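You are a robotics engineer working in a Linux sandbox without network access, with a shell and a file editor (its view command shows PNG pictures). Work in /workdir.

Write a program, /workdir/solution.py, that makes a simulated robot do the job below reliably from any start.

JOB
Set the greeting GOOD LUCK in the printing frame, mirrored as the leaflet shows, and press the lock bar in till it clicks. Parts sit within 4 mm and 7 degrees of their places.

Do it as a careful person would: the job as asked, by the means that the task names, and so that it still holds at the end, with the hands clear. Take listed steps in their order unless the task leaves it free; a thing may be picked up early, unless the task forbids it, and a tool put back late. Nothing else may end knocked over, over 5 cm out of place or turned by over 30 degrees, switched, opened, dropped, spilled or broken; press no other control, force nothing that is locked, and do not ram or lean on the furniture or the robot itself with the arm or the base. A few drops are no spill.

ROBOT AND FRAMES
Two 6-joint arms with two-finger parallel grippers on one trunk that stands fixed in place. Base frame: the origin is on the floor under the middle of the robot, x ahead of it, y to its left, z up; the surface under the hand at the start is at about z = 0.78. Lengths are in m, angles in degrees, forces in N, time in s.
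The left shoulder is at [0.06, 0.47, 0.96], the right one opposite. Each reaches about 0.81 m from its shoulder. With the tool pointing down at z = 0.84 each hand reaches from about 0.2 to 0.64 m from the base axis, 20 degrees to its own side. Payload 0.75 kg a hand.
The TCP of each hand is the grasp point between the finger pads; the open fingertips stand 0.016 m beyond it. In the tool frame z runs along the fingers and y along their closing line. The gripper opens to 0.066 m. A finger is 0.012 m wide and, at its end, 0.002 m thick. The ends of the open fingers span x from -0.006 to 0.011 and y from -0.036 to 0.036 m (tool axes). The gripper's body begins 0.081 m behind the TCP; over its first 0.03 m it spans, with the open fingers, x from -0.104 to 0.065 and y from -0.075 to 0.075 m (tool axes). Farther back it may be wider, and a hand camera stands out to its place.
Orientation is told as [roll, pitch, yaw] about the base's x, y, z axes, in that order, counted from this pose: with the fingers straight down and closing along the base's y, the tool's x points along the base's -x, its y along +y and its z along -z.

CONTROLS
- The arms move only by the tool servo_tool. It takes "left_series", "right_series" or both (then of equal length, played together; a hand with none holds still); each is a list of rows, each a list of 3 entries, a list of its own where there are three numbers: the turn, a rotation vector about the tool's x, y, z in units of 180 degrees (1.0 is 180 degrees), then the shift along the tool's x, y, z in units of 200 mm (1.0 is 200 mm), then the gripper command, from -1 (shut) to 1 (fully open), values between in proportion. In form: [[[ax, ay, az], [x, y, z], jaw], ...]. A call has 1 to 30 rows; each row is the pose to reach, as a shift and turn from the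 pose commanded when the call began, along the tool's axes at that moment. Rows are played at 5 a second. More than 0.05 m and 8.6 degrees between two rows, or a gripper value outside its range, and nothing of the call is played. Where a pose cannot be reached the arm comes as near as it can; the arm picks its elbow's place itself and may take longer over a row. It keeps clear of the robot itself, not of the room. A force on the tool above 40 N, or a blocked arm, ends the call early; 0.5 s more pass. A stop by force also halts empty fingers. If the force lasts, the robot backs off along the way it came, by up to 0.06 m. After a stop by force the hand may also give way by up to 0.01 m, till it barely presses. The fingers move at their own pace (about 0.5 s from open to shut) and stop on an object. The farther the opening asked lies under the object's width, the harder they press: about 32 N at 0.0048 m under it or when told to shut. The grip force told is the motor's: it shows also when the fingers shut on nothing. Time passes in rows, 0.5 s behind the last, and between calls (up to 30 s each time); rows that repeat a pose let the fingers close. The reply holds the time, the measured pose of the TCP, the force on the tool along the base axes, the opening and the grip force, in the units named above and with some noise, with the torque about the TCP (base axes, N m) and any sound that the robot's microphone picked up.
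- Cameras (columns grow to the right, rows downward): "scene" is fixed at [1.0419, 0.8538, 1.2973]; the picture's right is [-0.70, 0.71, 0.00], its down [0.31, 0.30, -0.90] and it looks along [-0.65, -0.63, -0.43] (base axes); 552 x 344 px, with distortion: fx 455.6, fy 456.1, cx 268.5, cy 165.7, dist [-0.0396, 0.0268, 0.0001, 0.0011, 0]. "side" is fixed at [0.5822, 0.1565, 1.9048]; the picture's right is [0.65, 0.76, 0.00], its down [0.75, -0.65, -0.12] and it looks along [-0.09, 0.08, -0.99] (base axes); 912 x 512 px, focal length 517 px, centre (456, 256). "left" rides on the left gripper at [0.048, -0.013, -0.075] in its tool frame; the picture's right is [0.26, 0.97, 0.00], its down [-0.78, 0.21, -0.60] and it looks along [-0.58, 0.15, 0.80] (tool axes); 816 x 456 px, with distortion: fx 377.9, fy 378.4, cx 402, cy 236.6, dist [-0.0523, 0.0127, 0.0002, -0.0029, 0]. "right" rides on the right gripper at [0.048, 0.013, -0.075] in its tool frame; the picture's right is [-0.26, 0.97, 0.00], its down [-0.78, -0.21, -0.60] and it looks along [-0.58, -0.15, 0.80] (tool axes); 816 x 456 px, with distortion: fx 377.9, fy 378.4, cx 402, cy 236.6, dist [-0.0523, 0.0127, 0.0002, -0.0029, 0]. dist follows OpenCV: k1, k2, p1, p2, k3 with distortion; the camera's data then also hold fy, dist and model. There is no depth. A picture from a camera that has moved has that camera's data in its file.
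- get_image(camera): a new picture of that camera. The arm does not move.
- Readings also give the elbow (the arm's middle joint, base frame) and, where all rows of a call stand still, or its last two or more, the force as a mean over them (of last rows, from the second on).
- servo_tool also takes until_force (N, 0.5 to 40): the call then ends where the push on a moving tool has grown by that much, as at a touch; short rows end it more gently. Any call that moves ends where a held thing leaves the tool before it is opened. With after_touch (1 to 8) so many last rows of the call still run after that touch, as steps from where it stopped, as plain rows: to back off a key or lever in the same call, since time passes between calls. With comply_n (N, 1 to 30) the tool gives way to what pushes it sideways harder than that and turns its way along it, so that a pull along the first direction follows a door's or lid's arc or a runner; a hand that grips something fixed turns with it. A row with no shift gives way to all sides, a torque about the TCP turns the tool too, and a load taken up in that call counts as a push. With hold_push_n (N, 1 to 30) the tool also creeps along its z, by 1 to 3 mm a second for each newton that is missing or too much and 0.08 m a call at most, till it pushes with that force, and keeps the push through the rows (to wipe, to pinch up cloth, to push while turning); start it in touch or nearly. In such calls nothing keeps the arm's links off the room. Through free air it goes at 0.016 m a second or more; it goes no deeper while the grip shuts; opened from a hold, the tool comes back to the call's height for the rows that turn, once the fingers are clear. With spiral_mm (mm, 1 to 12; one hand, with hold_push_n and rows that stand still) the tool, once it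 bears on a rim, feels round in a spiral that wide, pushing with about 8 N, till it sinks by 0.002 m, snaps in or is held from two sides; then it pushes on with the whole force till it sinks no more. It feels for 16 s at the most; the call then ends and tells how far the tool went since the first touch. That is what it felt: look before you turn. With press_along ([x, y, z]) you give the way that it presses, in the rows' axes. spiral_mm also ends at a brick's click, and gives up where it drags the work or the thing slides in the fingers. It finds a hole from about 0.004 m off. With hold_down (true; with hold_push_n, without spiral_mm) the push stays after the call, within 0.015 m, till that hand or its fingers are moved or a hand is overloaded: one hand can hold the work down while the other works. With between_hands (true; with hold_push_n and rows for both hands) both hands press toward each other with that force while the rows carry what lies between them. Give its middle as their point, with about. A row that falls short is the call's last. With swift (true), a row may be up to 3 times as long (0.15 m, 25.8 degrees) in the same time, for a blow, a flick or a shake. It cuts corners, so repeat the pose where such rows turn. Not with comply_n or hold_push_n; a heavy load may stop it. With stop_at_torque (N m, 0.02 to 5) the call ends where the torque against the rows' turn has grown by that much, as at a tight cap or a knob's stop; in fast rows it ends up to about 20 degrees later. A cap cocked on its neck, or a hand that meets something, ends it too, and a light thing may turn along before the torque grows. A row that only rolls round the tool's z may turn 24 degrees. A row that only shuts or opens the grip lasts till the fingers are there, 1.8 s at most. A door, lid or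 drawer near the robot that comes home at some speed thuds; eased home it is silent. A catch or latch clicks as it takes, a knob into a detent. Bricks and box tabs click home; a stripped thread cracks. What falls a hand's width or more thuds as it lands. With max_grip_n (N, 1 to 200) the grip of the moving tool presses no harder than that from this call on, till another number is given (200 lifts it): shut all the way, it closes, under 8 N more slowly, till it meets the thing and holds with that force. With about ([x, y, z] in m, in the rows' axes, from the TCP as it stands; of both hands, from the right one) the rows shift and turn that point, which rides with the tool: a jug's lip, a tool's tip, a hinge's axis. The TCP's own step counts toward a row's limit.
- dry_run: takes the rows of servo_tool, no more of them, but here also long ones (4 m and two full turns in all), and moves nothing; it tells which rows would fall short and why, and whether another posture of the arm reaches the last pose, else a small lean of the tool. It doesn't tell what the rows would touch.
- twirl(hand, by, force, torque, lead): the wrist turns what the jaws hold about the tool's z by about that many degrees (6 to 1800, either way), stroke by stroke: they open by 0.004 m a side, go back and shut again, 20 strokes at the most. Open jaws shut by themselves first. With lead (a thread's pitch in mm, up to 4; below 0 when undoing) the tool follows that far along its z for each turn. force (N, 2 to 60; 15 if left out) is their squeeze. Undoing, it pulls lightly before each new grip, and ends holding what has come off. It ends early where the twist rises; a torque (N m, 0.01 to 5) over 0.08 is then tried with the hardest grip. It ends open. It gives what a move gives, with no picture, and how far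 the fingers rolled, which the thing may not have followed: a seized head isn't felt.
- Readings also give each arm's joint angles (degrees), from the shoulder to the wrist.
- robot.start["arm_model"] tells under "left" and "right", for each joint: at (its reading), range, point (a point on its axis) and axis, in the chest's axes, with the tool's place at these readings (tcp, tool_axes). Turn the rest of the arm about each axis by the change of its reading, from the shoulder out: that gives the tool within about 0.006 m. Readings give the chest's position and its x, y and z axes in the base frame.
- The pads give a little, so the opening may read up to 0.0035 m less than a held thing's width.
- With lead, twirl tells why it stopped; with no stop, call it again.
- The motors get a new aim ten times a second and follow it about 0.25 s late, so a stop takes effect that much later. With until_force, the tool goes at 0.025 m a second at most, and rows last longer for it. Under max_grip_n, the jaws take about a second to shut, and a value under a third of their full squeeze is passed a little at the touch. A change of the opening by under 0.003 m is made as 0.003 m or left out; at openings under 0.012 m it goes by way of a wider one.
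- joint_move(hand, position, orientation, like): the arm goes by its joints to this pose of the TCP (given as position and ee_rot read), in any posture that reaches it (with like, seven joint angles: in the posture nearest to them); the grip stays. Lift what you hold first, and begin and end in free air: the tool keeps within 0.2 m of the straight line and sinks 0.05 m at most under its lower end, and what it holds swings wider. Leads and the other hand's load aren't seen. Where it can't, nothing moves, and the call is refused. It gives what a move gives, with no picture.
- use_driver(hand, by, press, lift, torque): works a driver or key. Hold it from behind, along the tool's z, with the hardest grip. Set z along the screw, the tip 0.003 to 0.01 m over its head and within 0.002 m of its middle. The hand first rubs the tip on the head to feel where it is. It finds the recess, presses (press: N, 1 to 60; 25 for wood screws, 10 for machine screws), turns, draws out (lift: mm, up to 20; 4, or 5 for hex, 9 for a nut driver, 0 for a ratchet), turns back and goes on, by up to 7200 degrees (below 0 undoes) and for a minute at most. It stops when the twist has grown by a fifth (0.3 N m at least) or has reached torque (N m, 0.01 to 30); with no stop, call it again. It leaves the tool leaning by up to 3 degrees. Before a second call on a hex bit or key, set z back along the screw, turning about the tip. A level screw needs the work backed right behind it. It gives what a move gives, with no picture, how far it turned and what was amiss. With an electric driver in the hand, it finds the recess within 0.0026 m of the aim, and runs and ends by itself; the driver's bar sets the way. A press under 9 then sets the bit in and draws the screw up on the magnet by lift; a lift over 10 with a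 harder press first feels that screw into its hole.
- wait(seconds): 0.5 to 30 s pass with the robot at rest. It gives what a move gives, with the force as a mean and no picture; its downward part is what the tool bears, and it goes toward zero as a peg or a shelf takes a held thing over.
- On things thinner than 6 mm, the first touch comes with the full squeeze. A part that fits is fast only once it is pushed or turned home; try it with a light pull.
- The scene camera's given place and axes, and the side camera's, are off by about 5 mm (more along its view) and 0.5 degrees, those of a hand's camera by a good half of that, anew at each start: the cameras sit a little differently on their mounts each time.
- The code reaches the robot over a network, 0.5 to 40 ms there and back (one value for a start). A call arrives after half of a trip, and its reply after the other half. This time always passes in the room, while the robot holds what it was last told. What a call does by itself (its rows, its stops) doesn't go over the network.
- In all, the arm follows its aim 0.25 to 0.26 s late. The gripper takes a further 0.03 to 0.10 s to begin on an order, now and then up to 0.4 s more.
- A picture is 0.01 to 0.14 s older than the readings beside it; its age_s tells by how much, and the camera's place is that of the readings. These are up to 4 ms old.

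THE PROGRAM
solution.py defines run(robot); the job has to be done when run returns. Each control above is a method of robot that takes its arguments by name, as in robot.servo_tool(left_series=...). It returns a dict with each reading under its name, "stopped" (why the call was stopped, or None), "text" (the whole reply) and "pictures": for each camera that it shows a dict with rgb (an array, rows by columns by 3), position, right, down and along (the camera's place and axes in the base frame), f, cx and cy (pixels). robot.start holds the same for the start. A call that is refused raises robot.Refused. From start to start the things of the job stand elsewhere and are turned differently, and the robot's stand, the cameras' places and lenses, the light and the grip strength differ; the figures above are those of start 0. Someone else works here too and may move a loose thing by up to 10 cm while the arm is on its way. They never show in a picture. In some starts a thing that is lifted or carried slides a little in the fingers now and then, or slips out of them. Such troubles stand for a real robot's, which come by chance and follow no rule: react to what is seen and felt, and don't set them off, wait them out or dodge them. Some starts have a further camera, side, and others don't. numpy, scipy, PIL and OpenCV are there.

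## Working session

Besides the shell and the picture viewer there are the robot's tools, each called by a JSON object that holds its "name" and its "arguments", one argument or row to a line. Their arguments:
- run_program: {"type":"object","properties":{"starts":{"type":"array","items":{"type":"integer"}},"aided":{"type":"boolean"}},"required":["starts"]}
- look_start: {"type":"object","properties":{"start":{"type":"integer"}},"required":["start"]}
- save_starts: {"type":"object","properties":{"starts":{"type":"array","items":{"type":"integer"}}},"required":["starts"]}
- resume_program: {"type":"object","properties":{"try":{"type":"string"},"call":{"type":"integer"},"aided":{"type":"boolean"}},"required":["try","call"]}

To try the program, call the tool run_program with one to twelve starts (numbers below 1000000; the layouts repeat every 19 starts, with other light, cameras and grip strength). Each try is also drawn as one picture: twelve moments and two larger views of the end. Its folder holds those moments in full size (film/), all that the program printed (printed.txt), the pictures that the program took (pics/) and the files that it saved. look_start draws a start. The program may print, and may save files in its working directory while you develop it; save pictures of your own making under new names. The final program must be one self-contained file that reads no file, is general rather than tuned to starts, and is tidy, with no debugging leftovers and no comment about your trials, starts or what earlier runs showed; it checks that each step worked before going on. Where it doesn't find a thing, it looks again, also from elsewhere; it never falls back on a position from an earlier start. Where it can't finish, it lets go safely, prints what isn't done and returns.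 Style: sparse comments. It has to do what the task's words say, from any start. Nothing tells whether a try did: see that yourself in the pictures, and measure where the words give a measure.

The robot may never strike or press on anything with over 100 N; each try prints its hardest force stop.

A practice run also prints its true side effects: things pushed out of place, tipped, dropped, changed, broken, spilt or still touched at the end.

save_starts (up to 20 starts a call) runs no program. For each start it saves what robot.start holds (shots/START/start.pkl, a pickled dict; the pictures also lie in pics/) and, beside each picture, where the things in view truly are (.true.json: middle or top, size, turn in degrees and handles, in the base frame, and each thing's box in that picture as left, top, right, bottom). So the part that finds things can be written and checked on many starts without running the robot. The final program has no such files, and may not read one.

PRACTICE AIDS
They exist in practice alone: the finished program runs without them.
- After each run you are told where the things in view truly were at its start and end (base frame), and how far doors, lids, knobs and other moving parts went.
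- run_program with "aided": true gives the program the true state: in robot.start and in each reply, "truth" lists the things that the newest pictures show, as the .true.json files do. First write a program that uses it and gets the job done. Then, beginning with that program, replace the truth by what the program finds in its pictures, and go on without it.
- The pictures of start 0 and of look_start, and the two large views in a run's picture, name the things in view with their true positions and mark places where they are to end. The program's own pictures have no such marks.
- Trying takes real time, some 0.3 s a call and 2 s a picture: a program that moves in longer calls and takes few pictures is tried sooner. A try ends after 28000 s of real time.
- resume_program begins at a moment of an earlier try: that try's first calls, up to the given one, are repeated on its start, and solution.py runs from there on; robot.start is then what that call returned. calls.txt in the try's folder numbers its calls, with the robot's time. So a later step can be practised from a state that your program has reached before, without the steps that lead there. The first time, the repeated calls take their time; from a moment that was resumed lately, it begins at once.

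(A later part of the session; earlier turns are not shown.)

```bash
cd /workdir; cat src/5_find.py src/6_plan.py
```

```text
# ---------------------------------------------------------------- finding things

class Chart:
    """The table seen from above, put together from several views."""

    def __init__(self, views, middle, size, cell):
        self.views, self.cell = views, cell
        self.shape = tuple(np.ceil(np.array(size) / cell / 8).astype(int) * 8)
        self.corner = np.array(middle[:2]) - (np.array(self.shape) - 1) * cell / 2
        self.places = self.corner + cell * np.moveaxis(np.indices(self.shape), 0, -1)

    def flatten(self, view, image, height):
        coarse = self.corner + self.cell * (8 * np.moveaxis(np.indices(np.array(self.shape) // 8 + 2), 0, -1) - 4.5)
        pixels = view.project(np.dstack([coarse, np.full(coarse.shape[:2], height)])).astype(np.float32)
        pixels = cv2.resize(pixels, None, fx=8, fy=8)[8:-8, 8:-8]
        return cv2.remap(image, pixels, None, cv2.INTER_LINEAR)

    def colours(self, height):
        """The logarithms of red, green and blue, as the median over the views."""
        layers = np.array([self.flatten(view, np.dstack([view.image, view.free]).astype(np.float32), height)
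                           for view in self.views])
        seen = layers[..., 3:] > 0.99
        ranked = np.sort(np.where(seen, layers[..., :3], 1), axis=0)
        return np.log(np.take_along_axis(ranked, np.maximum(seen.sum(0) - 1, 0)[None] // 2, 0)[0] + 0.03)

    def relief(self, floor):
        """How surely something stands above the board's height, and the height of its top."""
        details, heights = [], floor + np.arange(0, 60, 2.5) * MM
        for view in self.views:
            tone = cv2.GaussianBlur(np.log(view.image + 0.03), (0, 0), 1)
            tone -= cv2.blur(tone, (15, 15))
            tone /= np.sqrt(cv2.blur(dot(tone, tone), (9, 9)) + 0.04 ** 2)[..., None]
            details.append(np.dstack([tone, np.ones_like(tone[..., 0])])
                           * cv2.erode(view.free, np.ones((9, 9)))[..., None])
        agreement = []
        for height in heights:
            total = squares = 0
            for view, detail in zip(self.views, details):
                layer = self.flatten(view, detail, height)
                total, squares = total + layer, squares + layer * layer
            pairs = total * total - squares
            agreement.append(cv2.GaussianBlur(pairs[..., :3].sum(2) / np.maximum(pairs[..., 3], 4),
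                                              (0, 0), 5 * MM / self.cell))
        low, high = np.split(np.array(agreement), [6])
        return high.max(0) - low[:5].max(0), heights[6 + high.argmax(0)]

    def covered(self, boxes, margin):
        mask = np.zeros(self.shape, np.uint8)
        for at, half in boxes:
            corners = (apply(at, grid(*[(-1, 1)] * 3) * (half + margin))[:, :2] - self.corner) / self.cell
            cv2.fillConvexPoly(mask, cv2.convexHull(np.round(corners[:, ::-1]).astype(np.int32)), 1)
        return mask > 0

    def peaks(self, score, count, apart):
        score, found = score.copy(), []
        for _ in range(count):
            cell = np.unravel_index(score.argmax(), self.shape)
            found.append(cell)
            score[length(self.places - self.places[cell]) < apart] = -np.inf
        return found

    def rectangles(self, score, size, rim, count, yaws=np.arange(0, 180, 3) * DEG):
        """Places and yaws of rectangles that score higher than the rim around them."""
        reach = int((length(np.array(size[:2])) / 2 + rim) / self.cell)
        offsets = self.cell * (np.moveaxis(np.indices((2 * reach + 1,) * 2), 0, -1) - reach)
        results = []
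        for yaw in yaws:
            outside = (np.abs(offsets @ about(Z, yaw)[:2, :2]) - np.array(size[:2]) / 2).max(-1)
            inside = outside < 0
            around = ~inside & (outside < rim)
            results.append(cv2.filter2D(score.astype(np.float32), -1, inside / inside.sum() - around / around.sum()))
        results = np.array(results)
        return [(self.places[cell], yaws[results[:, cell[0], cell[1]].argmax()])
                for cell in self.peaks(results.max(0), count, 25 * MM)]


def nearest_views(views, point, count=7):
    showing = [view for view in views if view.shows(view.project(point))]
    return sorted(showing, key=lambda view: length(origin(view.at) - point))[:count]


def edge_maps(view):
    """For eight directions, how near each pixel is to an edge across that direction."""
    if view.edge_maps is None:
        tone = cv2.GaussianBlur(np.sqrt(view.image + 0.01), (0, 0), 1)
        across, down = (cv2.Sobel(tone, -1, *order) / (5 * view.grain) for order in ((1, 0), (0, 1)))
        xx, xy, yy = dot(across, across), dot(across, down), dot(down, down)
        maps = []
        for angle in np.arange(8) * np.pi / 8:
            swing = (xx - yy) / 2 * np.cos(2 * angle) + xy * np.sin(2 * angle)
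            power = np.sqrt(np.abs((xx + yy) / 2 + swing)) - np.sqrt(np.abs((xx + yy) / 2 - swing))
            power = cv2.GaussianBlur(np.sqrt(np.clip((power - 0.5) / 5, 0, 1)), (0, 0), 1.2)
            maps.append(np.round((power - 0.3) * 100) * view.free)
        view.edge_maps = np.array(maps, np.int8)
    return view.edge_maps


def search(views, name, centre, turns, spread, others, tries=2):
    """The best fitting body of that name among the turns and nearby places, and its support."""
    shape = SHAPES[name]
    some = np.linspace(0, len(shape.points) - 1, 48 if name == 'block' else 110).astype(int)
    points, directions = (part[some] @ transposed(turns) for part in (shape.points, shape.directions))
    shifts = grid(*[np.linspace(-far, far, 1 + 2 * round(far / (2 * MM))) for far in spread])
    score = np.zeros((len(turns), len(shifts)))
    views = nearest_views(views, centre)
    for view in views:
        eye = (origin(view.at) - centre) @ turns
        facing = dot(shape.normals[some], (eye[:, None] - shape.points[some])[:, :, None]) > 0
        seen = np.where(shape.ridges[some], facing.any(-1), facing.all(-1))
        pixels = view.project(centre + points)
        along = view.project(centre + points + directions * MM) - pixels
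        bins = np.round(np.arctan2(along[..., 0], -along[..., 1]) * 8 / np.pi).astype(int) % 8
        maps = edge_maps(view)
        strides = np.array([1, maps.shape[2]])
        seen &= ((pixels >= 0) & (pixels < maps.shape[:0:-1])).all(-1)
        index = (bins * maps[0].size + np.round(pixels).astype(int) @ strides - 2 * maps.size * ~seen).astype(np.int32)
        moves = np.round(view.project(centre + shifts) - view.project(centre)).astype(np.int32) @ strides
        score += maps.take(index[:, None] + moves[:, None].astype(np.int32), mode='clip').sum(-1, dtype=np.int32)
    best = (None, 0)
    for _ in range(tries if views else 0):
        k, shift = np.unravel_index(score.argmax(), score.shape)
        score[length(rotvec(turns @ turns[k].T)) < 13 * DEG] = -np.inf
        body = Body(name, pose(turns[k], centre + shifts[shift]))
        refine(views, [body], others, (4, 3, 2, 2))
        share, count = support(views, body, others)
        best = max(best, (body, share * (count > 40)), key=lambda found: found[1])
    return best


def polish(views, body, others):
    """Refines a poorly fitting body from nearby poses too, and keeps the best fit."""
    best = (support(views, body, others)[0], body.at, body.stretch)
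    for step in np.tile(np.vstack([np.eye(6), -np.eye(6)])[::-1], (2, 1)) * np.repeat([3 * MM, 10 * DEG], 3):
        if best[0] < 0.85:
            body.expect(best[1] @ nudged(np.eye(4), step), LOOSE)
            refine(views, [body], others, (4, 3, 2))
            best = max(best, (support(views, body, others)[0], body.at, body.stretch), key=lambda fit: fit[0])
    share, body.at, body.stretch = best
    return share


def paint(views, body, points):
    """The logarithm of the colour that most views see at these points of a body."""
    colours = [[np.zeros(3)]]
    for view in nearest_views(views, body.centre):
        pixels = view.project(apply(body.at, points))
        colours.append(sample(view.image, pixels[None])[0][view.shows(pixels)])
    return np.log(np.median(np.vstack(colours), 0) + 0.03)


def letter_patterns():
    """Every letter in four turns, each also slightly askew, at 2 px a millimetre."""
    names, patterns = [], []
    for letter, quarter, skew in itertools.product(LETTERS, range(4), (-8, 0, 8)):
        warp = cv2.getRotationMatrix2D((139.5, 139.5), -90 * quarter - skew, 1)
        image = cv2.warpAffine(draw_letter(letter).astype(np.float32), warp, (280, 280))
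        image = cv2.resize(cv2.GaussianBlur(image, (0, 0), 6), (56, 56), interpolation=cv2.INTER_AREA)
        names.append((letter, (90 * quarter + skew) * DEG))
        patterns.append(image[6:-6, 6:-6].ravel() - image[6:-6, 6:-6].mean())
    return names, np.array(patterns)


PATTERN_NAMES, PATTERNS = letter_patterns()
FACES = np.array([AXES, about(X, np.pi / 2), about(X, -np.pi / 2), about(Y, np.pi / 2), about(Y, -np.pi / 2),
                  about(X, np.pi)])


def read_face(views, body, face, others):
    """How well a letter matches one face of a block, that letter and the block's pose; None if unseen."""
    plane = body.at @ pose(face, face[:, 2] * (np.abs(face[:, 2]) @ body.half + RELIEF * (0.8 - (body.name == 'block') / 2)))
    points = apply(plane, np.c_[grid(*[(np.arange(56) - 27.5) * MM / 2] * 2)[:, ::-1], np.zeros(56 * 56)])
    total = weight = 0
    for view in views:
        sight = origin(view.at) - origin(plane)
        slant, pixels = unit(sight) @ plane[:3, 2], view.project(points)
        if slant > 0.3 and view.shows(pixels).mean() > 0.97 and not view.hidden(origin(plane)[None], others)[0]:
            colours = sample(view.image, pixels.reshape(56, 56, 2))
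            share = slant ** 4 / length(sight) ** 2
            total = total + share * np.log((colours[..., 2] + 0.03) / (colours[..., 0] + 0.03))
            weight += share
    if not weight:
        return None
    windows = np.lib.stride_tricks.sliding_window_view(total / weight, (44, 44)).reshape(169, -1)
    windows = windows - windows.mean(1, keepdims=True)
    match = windows @ unit(PATTERNS).T / np.maximum(length(windows), 0.12 * 44)[:, None]
    place, best = np.unravel_index(match.argmax(), match.shape)
    letter, angle = PATTERN_NAMES[best]
    shift = np.r_[(place % 13 - 6) * MM / 2, (place // 13 - 6) * MM / 2, -BLOCK_HEIGHT / 2 - 0.8 * RELIEF]
    return match.max(), letter, plane @ pose(about(Z, angle), shift)


def read_block(views, body, others):
    """The block as a letter if one of its faces shows one, else as it was."""
    others = [other for other in others if other is not body]
    readings = [read_face(views, body, face, others) for face in FACES]
    for match, letter, at in sorted(filter(None, readings), key=lambda reading: -reading[0])[:2]:
        for _ in range(2 if match > 0.55 else 0):
            block = Body(letter, at)
            near = nearest_views(views, block.centre)
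            refine(near, [block], others, (4, 3, 2, 2))
            match, letter, at = read_face(views, block, AXES, others) or (0, letter, at)
            if (match > 0.75 and letter == block.name and support(near, block, others)[0] > 0.55
                    and abs(at[:3, 1] @ block.at[:3, 1]) > 0.9):
                return block
    return body


def leaning(angles, directions):
    return np.array([AXES] + [turn(angle * DEG * about(Z, way * DEG)[:, 0])
                              for angle in angles for way in range(0, 360, 360 // directions)])


def find_board(views):
    chart = Chart(views, (0.42, 0), (0.6, 1.1), 3 * MM)
    colours = chart.colours(TABLE_HEIGHT + BOARD[2])
    green = np.clip(colours[..., 1] - colours[..., 0], -0.1, 0.25)
    (place, yaw), = chart.rectangles(green, BOARD, 20 * MM, 1, yaws=np.arange(-30, 30, 1.5) * DEG)
    board = Body('board', pose(about(Z, yaw), np.r_[place, TABLE_HEIGHT + BOARD[2] / 2]),
                 np.r_[10 * MM, 10 * MM, 2 * MM, 0.02 * DEG, 0.02 * DEG, 3 * DEG])
    refine(views, [board], reaches=(8, 5, 3, 2))
    return board if support(views, board, [])[0] > 0.5 else None


def find_leaflet(views, board):
    """The white sheet that stands beyond the board's left end."""
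    steps = grid(np.arange(-150, -40, 3) * MM, np.arange(255, 360, 3) * MM, np.arange(-9, 10, 1.5) * DEG)
    poses = pose(about(Z, steps[:, 2]) @ about(Y, -LEAFLET_SLOPE),
                 board.centre + np.c_[steps[:, :2], np.full(len(steps), 2 * MM - BOARD[2] / 2)])
    along = np.linspace(5, 150, 14)[:, None] * MM
    points, inward = np.vstack([1.6 * along * X, along * Y]), np.repeat([Y, X], len(along), 0) * 3 * MM
    score = np.zeros(len(poses))
    for view in views:
        inside, outside = (view.project(apply(poses, points + side * inward)) for side in (1, -1))
        blue = np.log(cv2.blur(view.image[..., 2], (3, 3)) + 0.03)
        score += (np.clip(sample(blue, inside) - sample(blue, outside), -0.2, 0.2)
                  * view.shows(inside) * view.shows(outside)).sum(1)
    leaflet = Body('leaflet', poses[score.argmax()], np.r_[4 * MM, 4 * MM, MM, 0.1 * DEG, 0.3 * DEG, 2 * DEG])
    refine(views, [leaflet], reaches=(6, 4, 3, 2))
    share, count = support(views, leaflet, [])
    return leaflet if share > 0.6 and count > 30 else None


def find_frame(chart, colours, floor, others):
    """The frame, on either side of its red stripe."""
    found = (None, 0.5)
    for place, yaw in chart.rectangles(np.clip(colours[..., 0] - colours[..., 1], 0.1, 0.9), STRIPE, 4 * MM, 3):
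        for facing in about(Z, yaw + np.array([0, np.pi])):
            turns = leaning((5, 10), 8)[:, None] @ facing @ about(Z, np.array([-1.5, 0, 1.5]) * DEG)
            centre = np.r_[place, floor + 12 * MM] - STRIPE_PLACE[1] * facing[:, 1]
            frame, share = search(chart.views, 'frame', centre, turns.reshape(-1, 3, 3), [2 * MM, 2 * MM, 4 * MM], others)
            if share > found[1] and has_its_colour(chart.views, frame):
                found = (frame, share)
        if found[1] > 0.75:
            break
    return found[0]


def find_bar(name, chart, colours, raised, floor, others):
    if name == 'spacer':
        cue, rolls = np.clip(colours[..., 0] - colours[..., 1], 0.1, 0.6), np.arange(-30, 31, 15)
    else:
        cue, rolls = colours.min(2) + np.minimum(colours[..., 2] - colours[..., 0], 0), np.arange(-105, 106, 15)
    cue = np.where(cv2.dilate(raised, np.ones((7, 7))) > 0.1, cue, np.median(cue))
    found = (None, 0.5)
    for score in (cue, np.clip(raised, 0, 0.4)):
        for place, yaw in chart.rectangles(score, (90 * MM, 14 * MM), 12 * MM, 3):
            angles = grid(rolls, np.arange(-15, 16, 5), np.arange(-2, 3, 2) + yaw / DEG)
            bar, share = search(chart.views, name, np.r_[place, floor + 16 * MM],
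                                Rotation.from_euler('xyz', angles, degrees=True).as_matrix(),
                                [8 * MM, 8 * MM, 12 * MM], others)
            if share > found[1] and has_its_colour(chart.views, bar):
                found = (bar, share)
            if found[1] > 0.7:
                return found[0]
    return found[0]


def has_its_colour(views, body):
    along = np.outer(np.linspace(-1, 1, 9), X)
    if body.name == 'lock':
        knob = paint(views, body, along * 10 * MM + Z * 13 * MM)
        ends = paint(views, body, along[[0, 1, -2, -1]] * 40 * MM)
        return knob[0] - knob[2] > ends[0] - ends[2] + 0.25 and ends[0] - ends[2] < 0.3
    if body.name == 'frame':
        return paint(views, body, along * 30 * MM + STRIPE_PLACE) @ [1, -1, 0] > 0.3
    red, green, blue = paint(views, body, along * 0.8 * body.half)
    return red - green > 0.12 if body.name == 'spacer' else red - blue > 0.1


def find_block(views, centre, others):
    best = (None, 0.45)
    flat = about(Z, np.arange(0, 90, 7.5) * DEG)
    for turns in (flat, (leaning((15, 30), 12)[1:, None] @ flat).reshape(-1, 3, 3)):
        block, share = search(views, 'block', centre, turns, [8 * MM, 8 * MM, 6 * MM], others)
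        if share > 0.25:
            letter = read_block(views, block, others)
            if letter is not block:
                return letter
            if share > best[1] and has_its_colour(views, block):
                best = (block, share)
    return best[0]


def find_things(views, middle, size, bodies, wanted, leaflet):
    """Adds to the bodies the wanted frame and bars, and all blocks, that stand in this area."""
    floor = bodies[0].centre[2] - BOARD[2] / 2
    chart = Chart(views, middle, size, 1.5 * MM)
    raised, tops = chart.relief(floor)
    colours = chart.colours(floor + 22 * MM)
    raised *= (chart.places[..., 0] > TABLE_EDGE + 20 * MM) & ~chart.covered([leaflet], 0)

    def unexplained():
        parts = [box for body in bodies[1:] for box in body.boxes()[body.name == 'frame':]]
        return raised * ~chart.covered(parts, 4 * MM)

    for name in wanted:
        body = (find_frame(chart, colours, floor, bodies) if name == 'frame'
                else find_bar(name, chart, colours, unexplained(), floor, bodies))
        bodies += [body] if body else []
    wooden = cv2.dilate(cv2.blur(colours[..., 0] - colours[..., 2], (9, 9)), np.ones((5, 5))) > 0.1
    for cell in chart.peaks(unexplained() * wooden, 30, 18 * MM):
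        if unexplained()[cell] > 0.05:
            block = find_block(views, np.r_[chart.places[cell], tops[cell] - 12 * MM], bodies)
            if block and block.centre[2] > floor + 7 * MM and all(
                    box_distance(block.centre, *box) > 6 * MM for body in bodies for box in body.boxes()):
                bodies.append(block)

# ---------------------------------------------------------------- planning

PUSH = 1.2 * MM
DIP = 5 * DEG
MOVE_COST = 3.0
HALF_TURN = pose(about(Z, np.pi))


def pack():
    """The parts in the leaflet's order, each with its place in the frame."""
    slots, top = [], POCKET[1] / 2
    for row in (ROWS[0], ['spacer'], ROWS[1], ['lock']):
        right = POCKET[0] / 2
        for name in row:
            half = SHAPES[name].half
            slots.append((name, np.array([(right - half[0]) * (len(row) > 1), top - half[1], half[2]])))
            right -= 2 * half[0]
        top -= 2 * half[1]
    return slots


SLOTS = pack()
SPACER_SLOT = len(ROWS[0])
PARTS = {name for name, _ in SLOTS}


def slot_poses(slot):
    name, place = SLOTS[slot]
    return pose(place=place) @ np.array([np.eye(4), HALF_TURN][:1 + (name in ('O', 'spacer', 'lock'))])


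def grasps(body):
    """Hand poses in the body's frame, and for each the width between the fingers."""
    if body.name == 'frame':
        holds = [(axis, side * axis * (FRAME + POCKET) / 4 + along * np.cross(Z, axis) + 4 * MM * Z,
                  axis @ (FRAME - POCKET) / 2) for axis in (X, Y) for side in (-1, 1) for along in (-0.025, 0, 0.025)]
    elif body.name == 'lock':
        holds = [(X, np.array([0, aside, 8.8]) * MM, KNOB[0]) for aside in (0, -3, 3)]
        holds += [(Y, 9 * MM * Z, KNOB[1]), (Z, KNOB[2] / 2 * Z, LOCK[2] + KNOB[2])]
    elif body.name == 'spacer':
        holds = [(Y, 0 * Z, SPACER[1]), (Z, 0 * Z, SPACER[2])]
    else:
        holds = [(axis, 2.5 * MM * Z, 2 * body.half @ axis) for axis in (X, Y)]
        holds.append((Z, RELIEF / 2 * Z, BLOCK_HEIGHT + RELIEF))
    hands, widths = [], []
    for (axis, point, width), side in itertools.product(holds, (-1, 1)):
        across = np.roll(axis, 1)
        level = np.c_[across, side * axis, np.cross(across, side * axis)]
        turned = pose(about(axis, np.arange(0, 360, 7.5) * DEG) @ level, point)
        if body.name == 'lock' and axis is X:
            turned = shifted(turned, 3 * MM * np.abs(turned[:, 1, 2:3]) * Z)
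        points, radii = hand_balls(width + JAW_PLAY)
        turned = turned[clearance(apply(turned, points), radii, body.boxes(np.eye(4))) > 1.2 * MM]
        hands.append(turned)
        widths += [width] * len(turned)
    return np.concatenate(hands), np.array(widths)


def effort(arm, hands, openings, boxes, hover=HOVER):
    """What it costs to bring the hand down to these poses; infinite where it can't be done."""
    shape = hands.shape[:-2]
    hands, openings = hands.reshape(-1, 4, 4), np.broadcast_to(openings, shape).ravel()
    cost, lean = np.full(len(hands), np.inf), np.arccos(np.clip(-hands[:, 2, 2], -1, 1))
    some = np.flatnonzero(lean < 56 * DEG)
    if len(some):
        leeway = np.minimum(*(arm.leeway(arm.joints(shifted(hands[some], up * Z))) for up in (0, hover)))
        some, leeway = some[leeway > 2 * DEG], leeway[leeway > 2 * DEG]
        for first in range(0, len(some), 1000):
            batch = some[first:first + 1000]
            gap = arm.room(hands[batch], openings[batch], boxes)
            camera_low = np.minimum(hands[batch, 2, 0], 0)
            cost[batch] = np.where(gap > 1.2 * MM, (lean[batch] / (45 * DEG)) ** 2 + 2 * camera_low ** 2
                                   + 2 * np.exp(-gap / (2.5 * MM))
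                                   + 1.5 * np.exp(-leeway[first:first + 1000] / (7 * DEG)), np.inf)
    return cost.reshape(shape)


def free_poses(body, board, boxes, rests):
    """Poses in which the body could stand on the board, clear of the boxes."""
    reach = BOARD[:2] / 2 - 30 * MM
    places = apply(board.at, grid(np.linspace(-reach[0], reach[0], 17), np.linspace(-reach[1], reach[1], 45),
                                  [BOARD[2] / 2]))
    score = clearance(places[:, None] + 8 * MM * Z, 0, boxes, 55 * MM) - 0.02 * length(places - board.centre)
    spots = []
    while len(spots) < 16 and score.max() > 18 * MM:
        spots.append(places[score.argmax()])
        score[length(places - spots[-1]) < 50 * MM] = 0
    turns = (about(Z, np.arange(0, 360, 22.5) * DEG)[:, None] @ rests).reshape(-1, 3, 3)
    lift = -(turns[:, 2] @ body.hull.T).min(1)
    poses = pose(turns, np.reshape(spots, (-1, 1, 3)) + lift[:, None] * Z).reshape(-1, 4, 4)
    hulls = apply(poses, body.hull)
    inside = (np.abs(apply(inverse(board.at), hulls))[..., :2] < BOARD[:2] / 2 - 8 * MM).all((1, 2))
    return poses[inside & (clearance(hulls, 0, boxes) > 10 * MM)]


def first_move(costs, goals):
    """The first of the cheapest pick-and-place moves that lead from pose 0 to a goal.

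    The costs are by arm, pose and grasp; the goals follow pose 0.
    Gives the cost of all the moves, and the first one's arm, grasp and end pose.
    """
    rest = np.where(np.arange(1, costs.shape[1]) <= goals, 0, np.inf)
    for _ in range(3):
        carry = (costs[:, 1:] + rest[:, None]).min(1) + MOVE_COST
        rest = np.minimum(rest, (costs[:, 1:] + carry[:, None]).min((0, 2)))
    totals = costs[:, 0] + carry
    arm, grasp = np.unravel_index(totals.argmin(), totals.shape)
    return totals.min(), arm, grasp, 1 + (costs[arm, 1:, grasp] + rest).argmin()
```

```bash
cd /workdir; cat src/7_shop.py
```

```text
# ---------------------------------------------------------------- keeping track

TABLE = (pose(place=(TABLE_EDGE + 0.4, 0, TABLE_HEIGHT - 0.05)), np.array([0.4, 1, 0.05]))
SHIFTS = grid(*[np.arange(-3, 4) * MM] * 2, np.arange(-3, 4, 1.5) * MM, [0], [0], [0])
SLIDES = grid(*[np.arange(-7, 8) * MM] * 2, [0], [0], [0], np.arange(-6, 7) * DEG)
MOVES = grid(*[np.arange(-6, 7) * MM] * 2, [-MM, 0, MM], [0], [0], np.arange(-12, 13, 3) * DEG)
SLIPS = grid(np.arange(-6, 7) * MM, [0], np.arange(-3, 8) * MM, [0], np.arange(-18, 19, 3) * DEG, [0])


class Workshop:
    """The arms, the things at rest, and the looks that keep their poses up to date."""

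    def __init__(self, robot):
        self.robot = robot
        self.arms = [Arm(robot, name) for name in ('left', 'right')]
        self.bodies = []
        self.leaflet = (pose(place=(0.5, 0.45, 0.9)), np.array([0.22, 0.29, 0.15]))
        self.active = None

    def find(self, name):
        return next((body for body in self.bodies if body.name == name), None)

    def boxes(self, *without):
        return [TABLE, self.leaflet, *(box for body in self.bodies if body not in without for box in body.boxes())]

    def contents(self):
        frame = self.find('frame')
        return [body for body in self.bodies if frame and body is not frame and body.name != 'board'
                and (np.abs(origin(inverse(frame.at) @ body.at)) < [*FRAME[:2] / 2 - 3 * MM, 0.06]).all()]

    def expect_at_rest(self, body, lenience=1):
        """Sets a body flat on the board or in the frame if it nearly stands so."""
        frame, board = self.find('frame'), self.find('board')
        carrier = frame if body in self.contents() else None
        ground = frame.at if carrier else board.at @ pose(place=BOARD[2] / 2 * Z)
        local = inverse(ground) @ body.at
        up = np.round(local[2, :3]) @ axes(local).T
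        level = pose(turn(np.cross(up, Z)) @ axes(local), origin(local))
        gap = apply(level, body.hull)[:, 2].min()
        if body is board:
            body.expect(body.anchor, FIXED)
        elif abs(up[2] - 1) < 0.001 * lenience ** 2 and abs(gap) < 1.5 * MM * lenience:
            body.expect(ground @ shifted(level, -gap * Z), SLIDING if body is frame else STANDING * (1 + bool(carrier)),
                        carrier=carrier)
        else:
            body.expect(body.at, np.maximum(SEEN, SLIDING * (body is frame)), carrier=carrier)

    def park(self, arm):
        arm.drift = np.eye(4)
        arm.travel(pose(DOWN, (0.2, 0.4 * arm.side, 1.08)), self.boxes())

    def travel(self, arm, goal):
        if self.active not in (None, arm):
            self.park(self.active)
        self.active, arm.drift = arm, np.eye(4)
        arm.travel(goal, self.boxes())

    def photo(self, arm):
        return View(arm, self.robot.get_image(camera=arm.name)['pictures'][arm.name])

    def tour(self, stops):
        views = []
        for arm, spot, eye, roll in stops:
            hand = arm.viewpoint(spot, eye, self.boxes(), roll * DEG * arm.side)
            if hand is not None:
                arm.jaw = 0 if arm.load else FULL_OPENING
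                self.travel(arm, hand)
                views.append(self.photo(arm))
                views[-1].mask_hand(arm.cargo())
        return views

    def sweep(self):
        """Views of the whole board and of the table around it."""
        views, middle = [], self.find('board').centre
        for arm in sorted(self.arms, key=lambda arm: arm is not self.active):
            spots = [middle + [x, y * arm.side, 0.01] for x, y in (
                (0.15, 0), (0.15, 0.12), (0.15, 0.24), (0.05, 0.26), (0.05, 0.13), (0.04, 0.01),
                (-0.08, 0.01), (-0.08, 0.13), (-0.08, 0.26))]
            views += self.tour((arm, spot, spot + [-0.03, 0, 0.24], roll) for spot, roll in
                               zip(spots, (150, 110, 150, 100, 140, 80, 20, -40, -100)))
        return views

    def survey(self):
        """Calibrates both arms and their cameras on the table, and finds the things."""
        for arm in self.arms:
            if arm.command is None:
                arm.jump(arm.q - np.array([0, 14, 0, 0, 0, 0]) * DEG)
        self.park(self.arms[1])
        views = []
        for arm in self.arms:
            side = np.array([1, arm.side, 1])
            views += self.tour((arm, side * (*spot, TABLE_HEIGHT), side * eye, roll) for spot, eye, roll in (
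                ((0.38, 0.15), (0.3, 0.22, 1.18), -120), ((0.4, 0), (0.36, 0.05, 1.16), -40),
                ((0.38, -0.1), (0.22, 0.02, 1.16), 40), ((0.42, 0.12), (0.4, 0.1, 1.18), 140)))
            find_fingers(arm, [view for view in views if view.arm is arm])
        calibrate(views, match_features(views))
        board = find_board(views)
        if board is None:
            raise Trouble('the board is not to be seen')
        self.bodies = [board]
        self.note_leaflet(views)
        views += self.sweep()
        pairs = match_features(views)
        calibrate(views, pairs)
        board.anchor = shifted(board.at, (TABLE_HEIGHT + BOARD[2] / 2 - board.centre[2]) * Z)
        board.doubt[2] = 0.3 * MM
        refine(views, [board], [], (8, 5, 3, 2, 2), True, self.arms, pairs)
        board.expect(board.at, FIXED)
        self.note_leaflet(views)
        self.take_stock(views, board.centre + 0.02 * X, (0.4, 0.68))

    def note_leaflet(self, views):
        board = self.find('board')
        sheet = find_leaflet(views, board)
        if sheet:
            self.leaflet = (sheet.boxes()[0][0], LEAFLET / 2 + 8 * MM)
        else:
            self.leaflet = (pose(about(Y, -LEAFLET_SLOPE), board.centre + [-0.005, 0.5, 0.13]),
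                            np.array([0.18, 0.235, 0.05]))

    def track(self, views, bodies, solids, sought=None):
        """Fits the cameras to the bodies and these to the pictures; gives those that don't show."""
        frame = self.find('frame')
        group = [frame, *self.contents()] if frame in bodies else []
        bodies = list(dict.fromkeys(group + bodies))
        for body in bodies:
            self.expect_at_rest(body)
        for view in views:
            view.at = shifted(view.at, -best_step([view], bodies, solids, SHIFTS, 0 * Z)[:3])
        if group:
            frame.at = nudged(frame.at, best_step(views, group, solids, SLIDES, frame.centre))
            for body in group[1:]:
                body.at = body.expected
        if sought not in (None, frame):
            sought.doubt = LOOSE
            sought.at = nudged(sought.at, best_step(views, [sought], solids, MOVES, sought.centre))
        refine(views, bodies, solids, (5, 3, 2, 2), cameras=True)
        hits = {body: edge_hits(nearest_views(views, body.centre) or views, body, solids) for body in bodies}
        if group and len(hits[frame]) < 60:
            hits[frame] = np.concatenate([hits[body] for body in group])
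        missing = [body for body in bodies if hits[body].sum() < max(0.55 * len(hits[body]), 8 * (body is sought))]
        for body in bodies:
            if body in missing or body.name == 'board':
                body.at = body.expected
        return missing

    def take_stock(self, views, middle, size):
        """Checks the things known in an area, forgets those that are gone and finds the others."""
        board, *inside = [body for body in self.bodies if body.name == 'board'
                          or (np.abs(body.centre - middle)[:2] < np.array(size) / 2).all()]
        gone = self.track(views, [board, *inside], self.bodies) if inside else []
        self.bodies = [body for body in self.bodies if body not in inside or not (body in gone or body.name == 'block')]
        known = self.bodies + [arm.load for arm in self.arms if arm.load]
        wanted = [name for name in ('frame', 'spacer', 'lock') if name not in [body.name for body in known]]
        find_things(views, middle, size, self.bodies, wanted, self.leaflet)
        for body in [body for body in self.bodies if body not in known]:
            near = nearest_views(views, body.centre)
            share, at = polish(near, body, self.bodies), body.at
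            self.expect_at_rest(body, 3)
            refine(near, [body], self.bodies, (4, 3, 2))
            if support(near, body, self.bodies)[0] < share - 0.1:
                body.at = at
            if body.name == 'block' and share < 0.62:
                self.bodies.remove(body)
            twins = [other for other in self.bodies if other.name == body.name != 'block']
            if len(twins) > max(1, ''.join(ROWS).count(body.name)):
                self.bodies.remove(min(twins, key=lambda twin: np.mean([*edge_hits(views, twin, self.bodies), 0])))

    def scan(self, middle, radius):
        """Looks at an area from several sides and takes stock of it."""
        arm = min(self.arms, key=lambda arm: length(arm.shoulder - middle) - bool(arm.load))
        ways = about(Z, arm.side * (np.arange(5) * 72 - 150) * DEG)[:, :, 0]
        middle = np.r_[middle[:2], TABLE_HEIGHT + 0.02]
        eyes = middle + ways * max(radius / 2, 0.07) + (0.16 + radius * 0.7) * Z
        views = self.tour((arm, middle + way * radius / 3, eye, roll)
                          for way, eye, roll in zip(ways, eyes, (-120, -60, 0, 60, 120)))
        if len(views) > 2:
            self.take_stock(views, middle, (2 * radius, 2 * radius))

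    def look(self, arm, sought=None):
        """Corrects the poses of the hand, of the things near it and of what it holds.

        Tells whether the held thing, if any, is seen in the fingers.
        """
        view, solids = self.photo(arm), list(self.bodies)
        if arm.load:
            arm.load.at = arm.hand() @ arm.held
            solids.append(arm.load)
        near = [body for body in self.bodies if length(body.centre - origin(arm.hand())) < 0.13 + length(body.half)]
        if sought in self.track([view], near, solids, sought):
            raise Trouble(f'the {sought.name} is not where it was', sought.centre)
        arm.drift = view.at @ inverse(arm.camera(view.q))
        if sought:
            self.expect_at_rest(sought)
        return not arm.load or self.check_hold(arm, view)

    def check_hold(self, arm, view):
        hand, load, fits = arm.hand(), arm.load, []
        for doubt, handicap in ((HELD, 0), (SLIPPED, 0.1)):
            load.expect(hand @ arm.held, doubt, axes(hand))
            if handicap:
                slips = (SLIPS.reshape(-1, 2, 3) @ axes(hand).T).reshape(-1, 6)
                load.at = nudged(load.at, best_step([view], [load], self.bodies, slips, load.centre))
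            refine([view], [load], self.bodies, (5, 3, 2, 2))
            fits.append((support([view], load, self.bodies)[0] - handicap, load.at))
        share, load.at = max(fits, key=lambda fit: fit[0])
        if share > 0.5:
            arm.held = inverse(hand) @ load.at
        return share > 0.5
```

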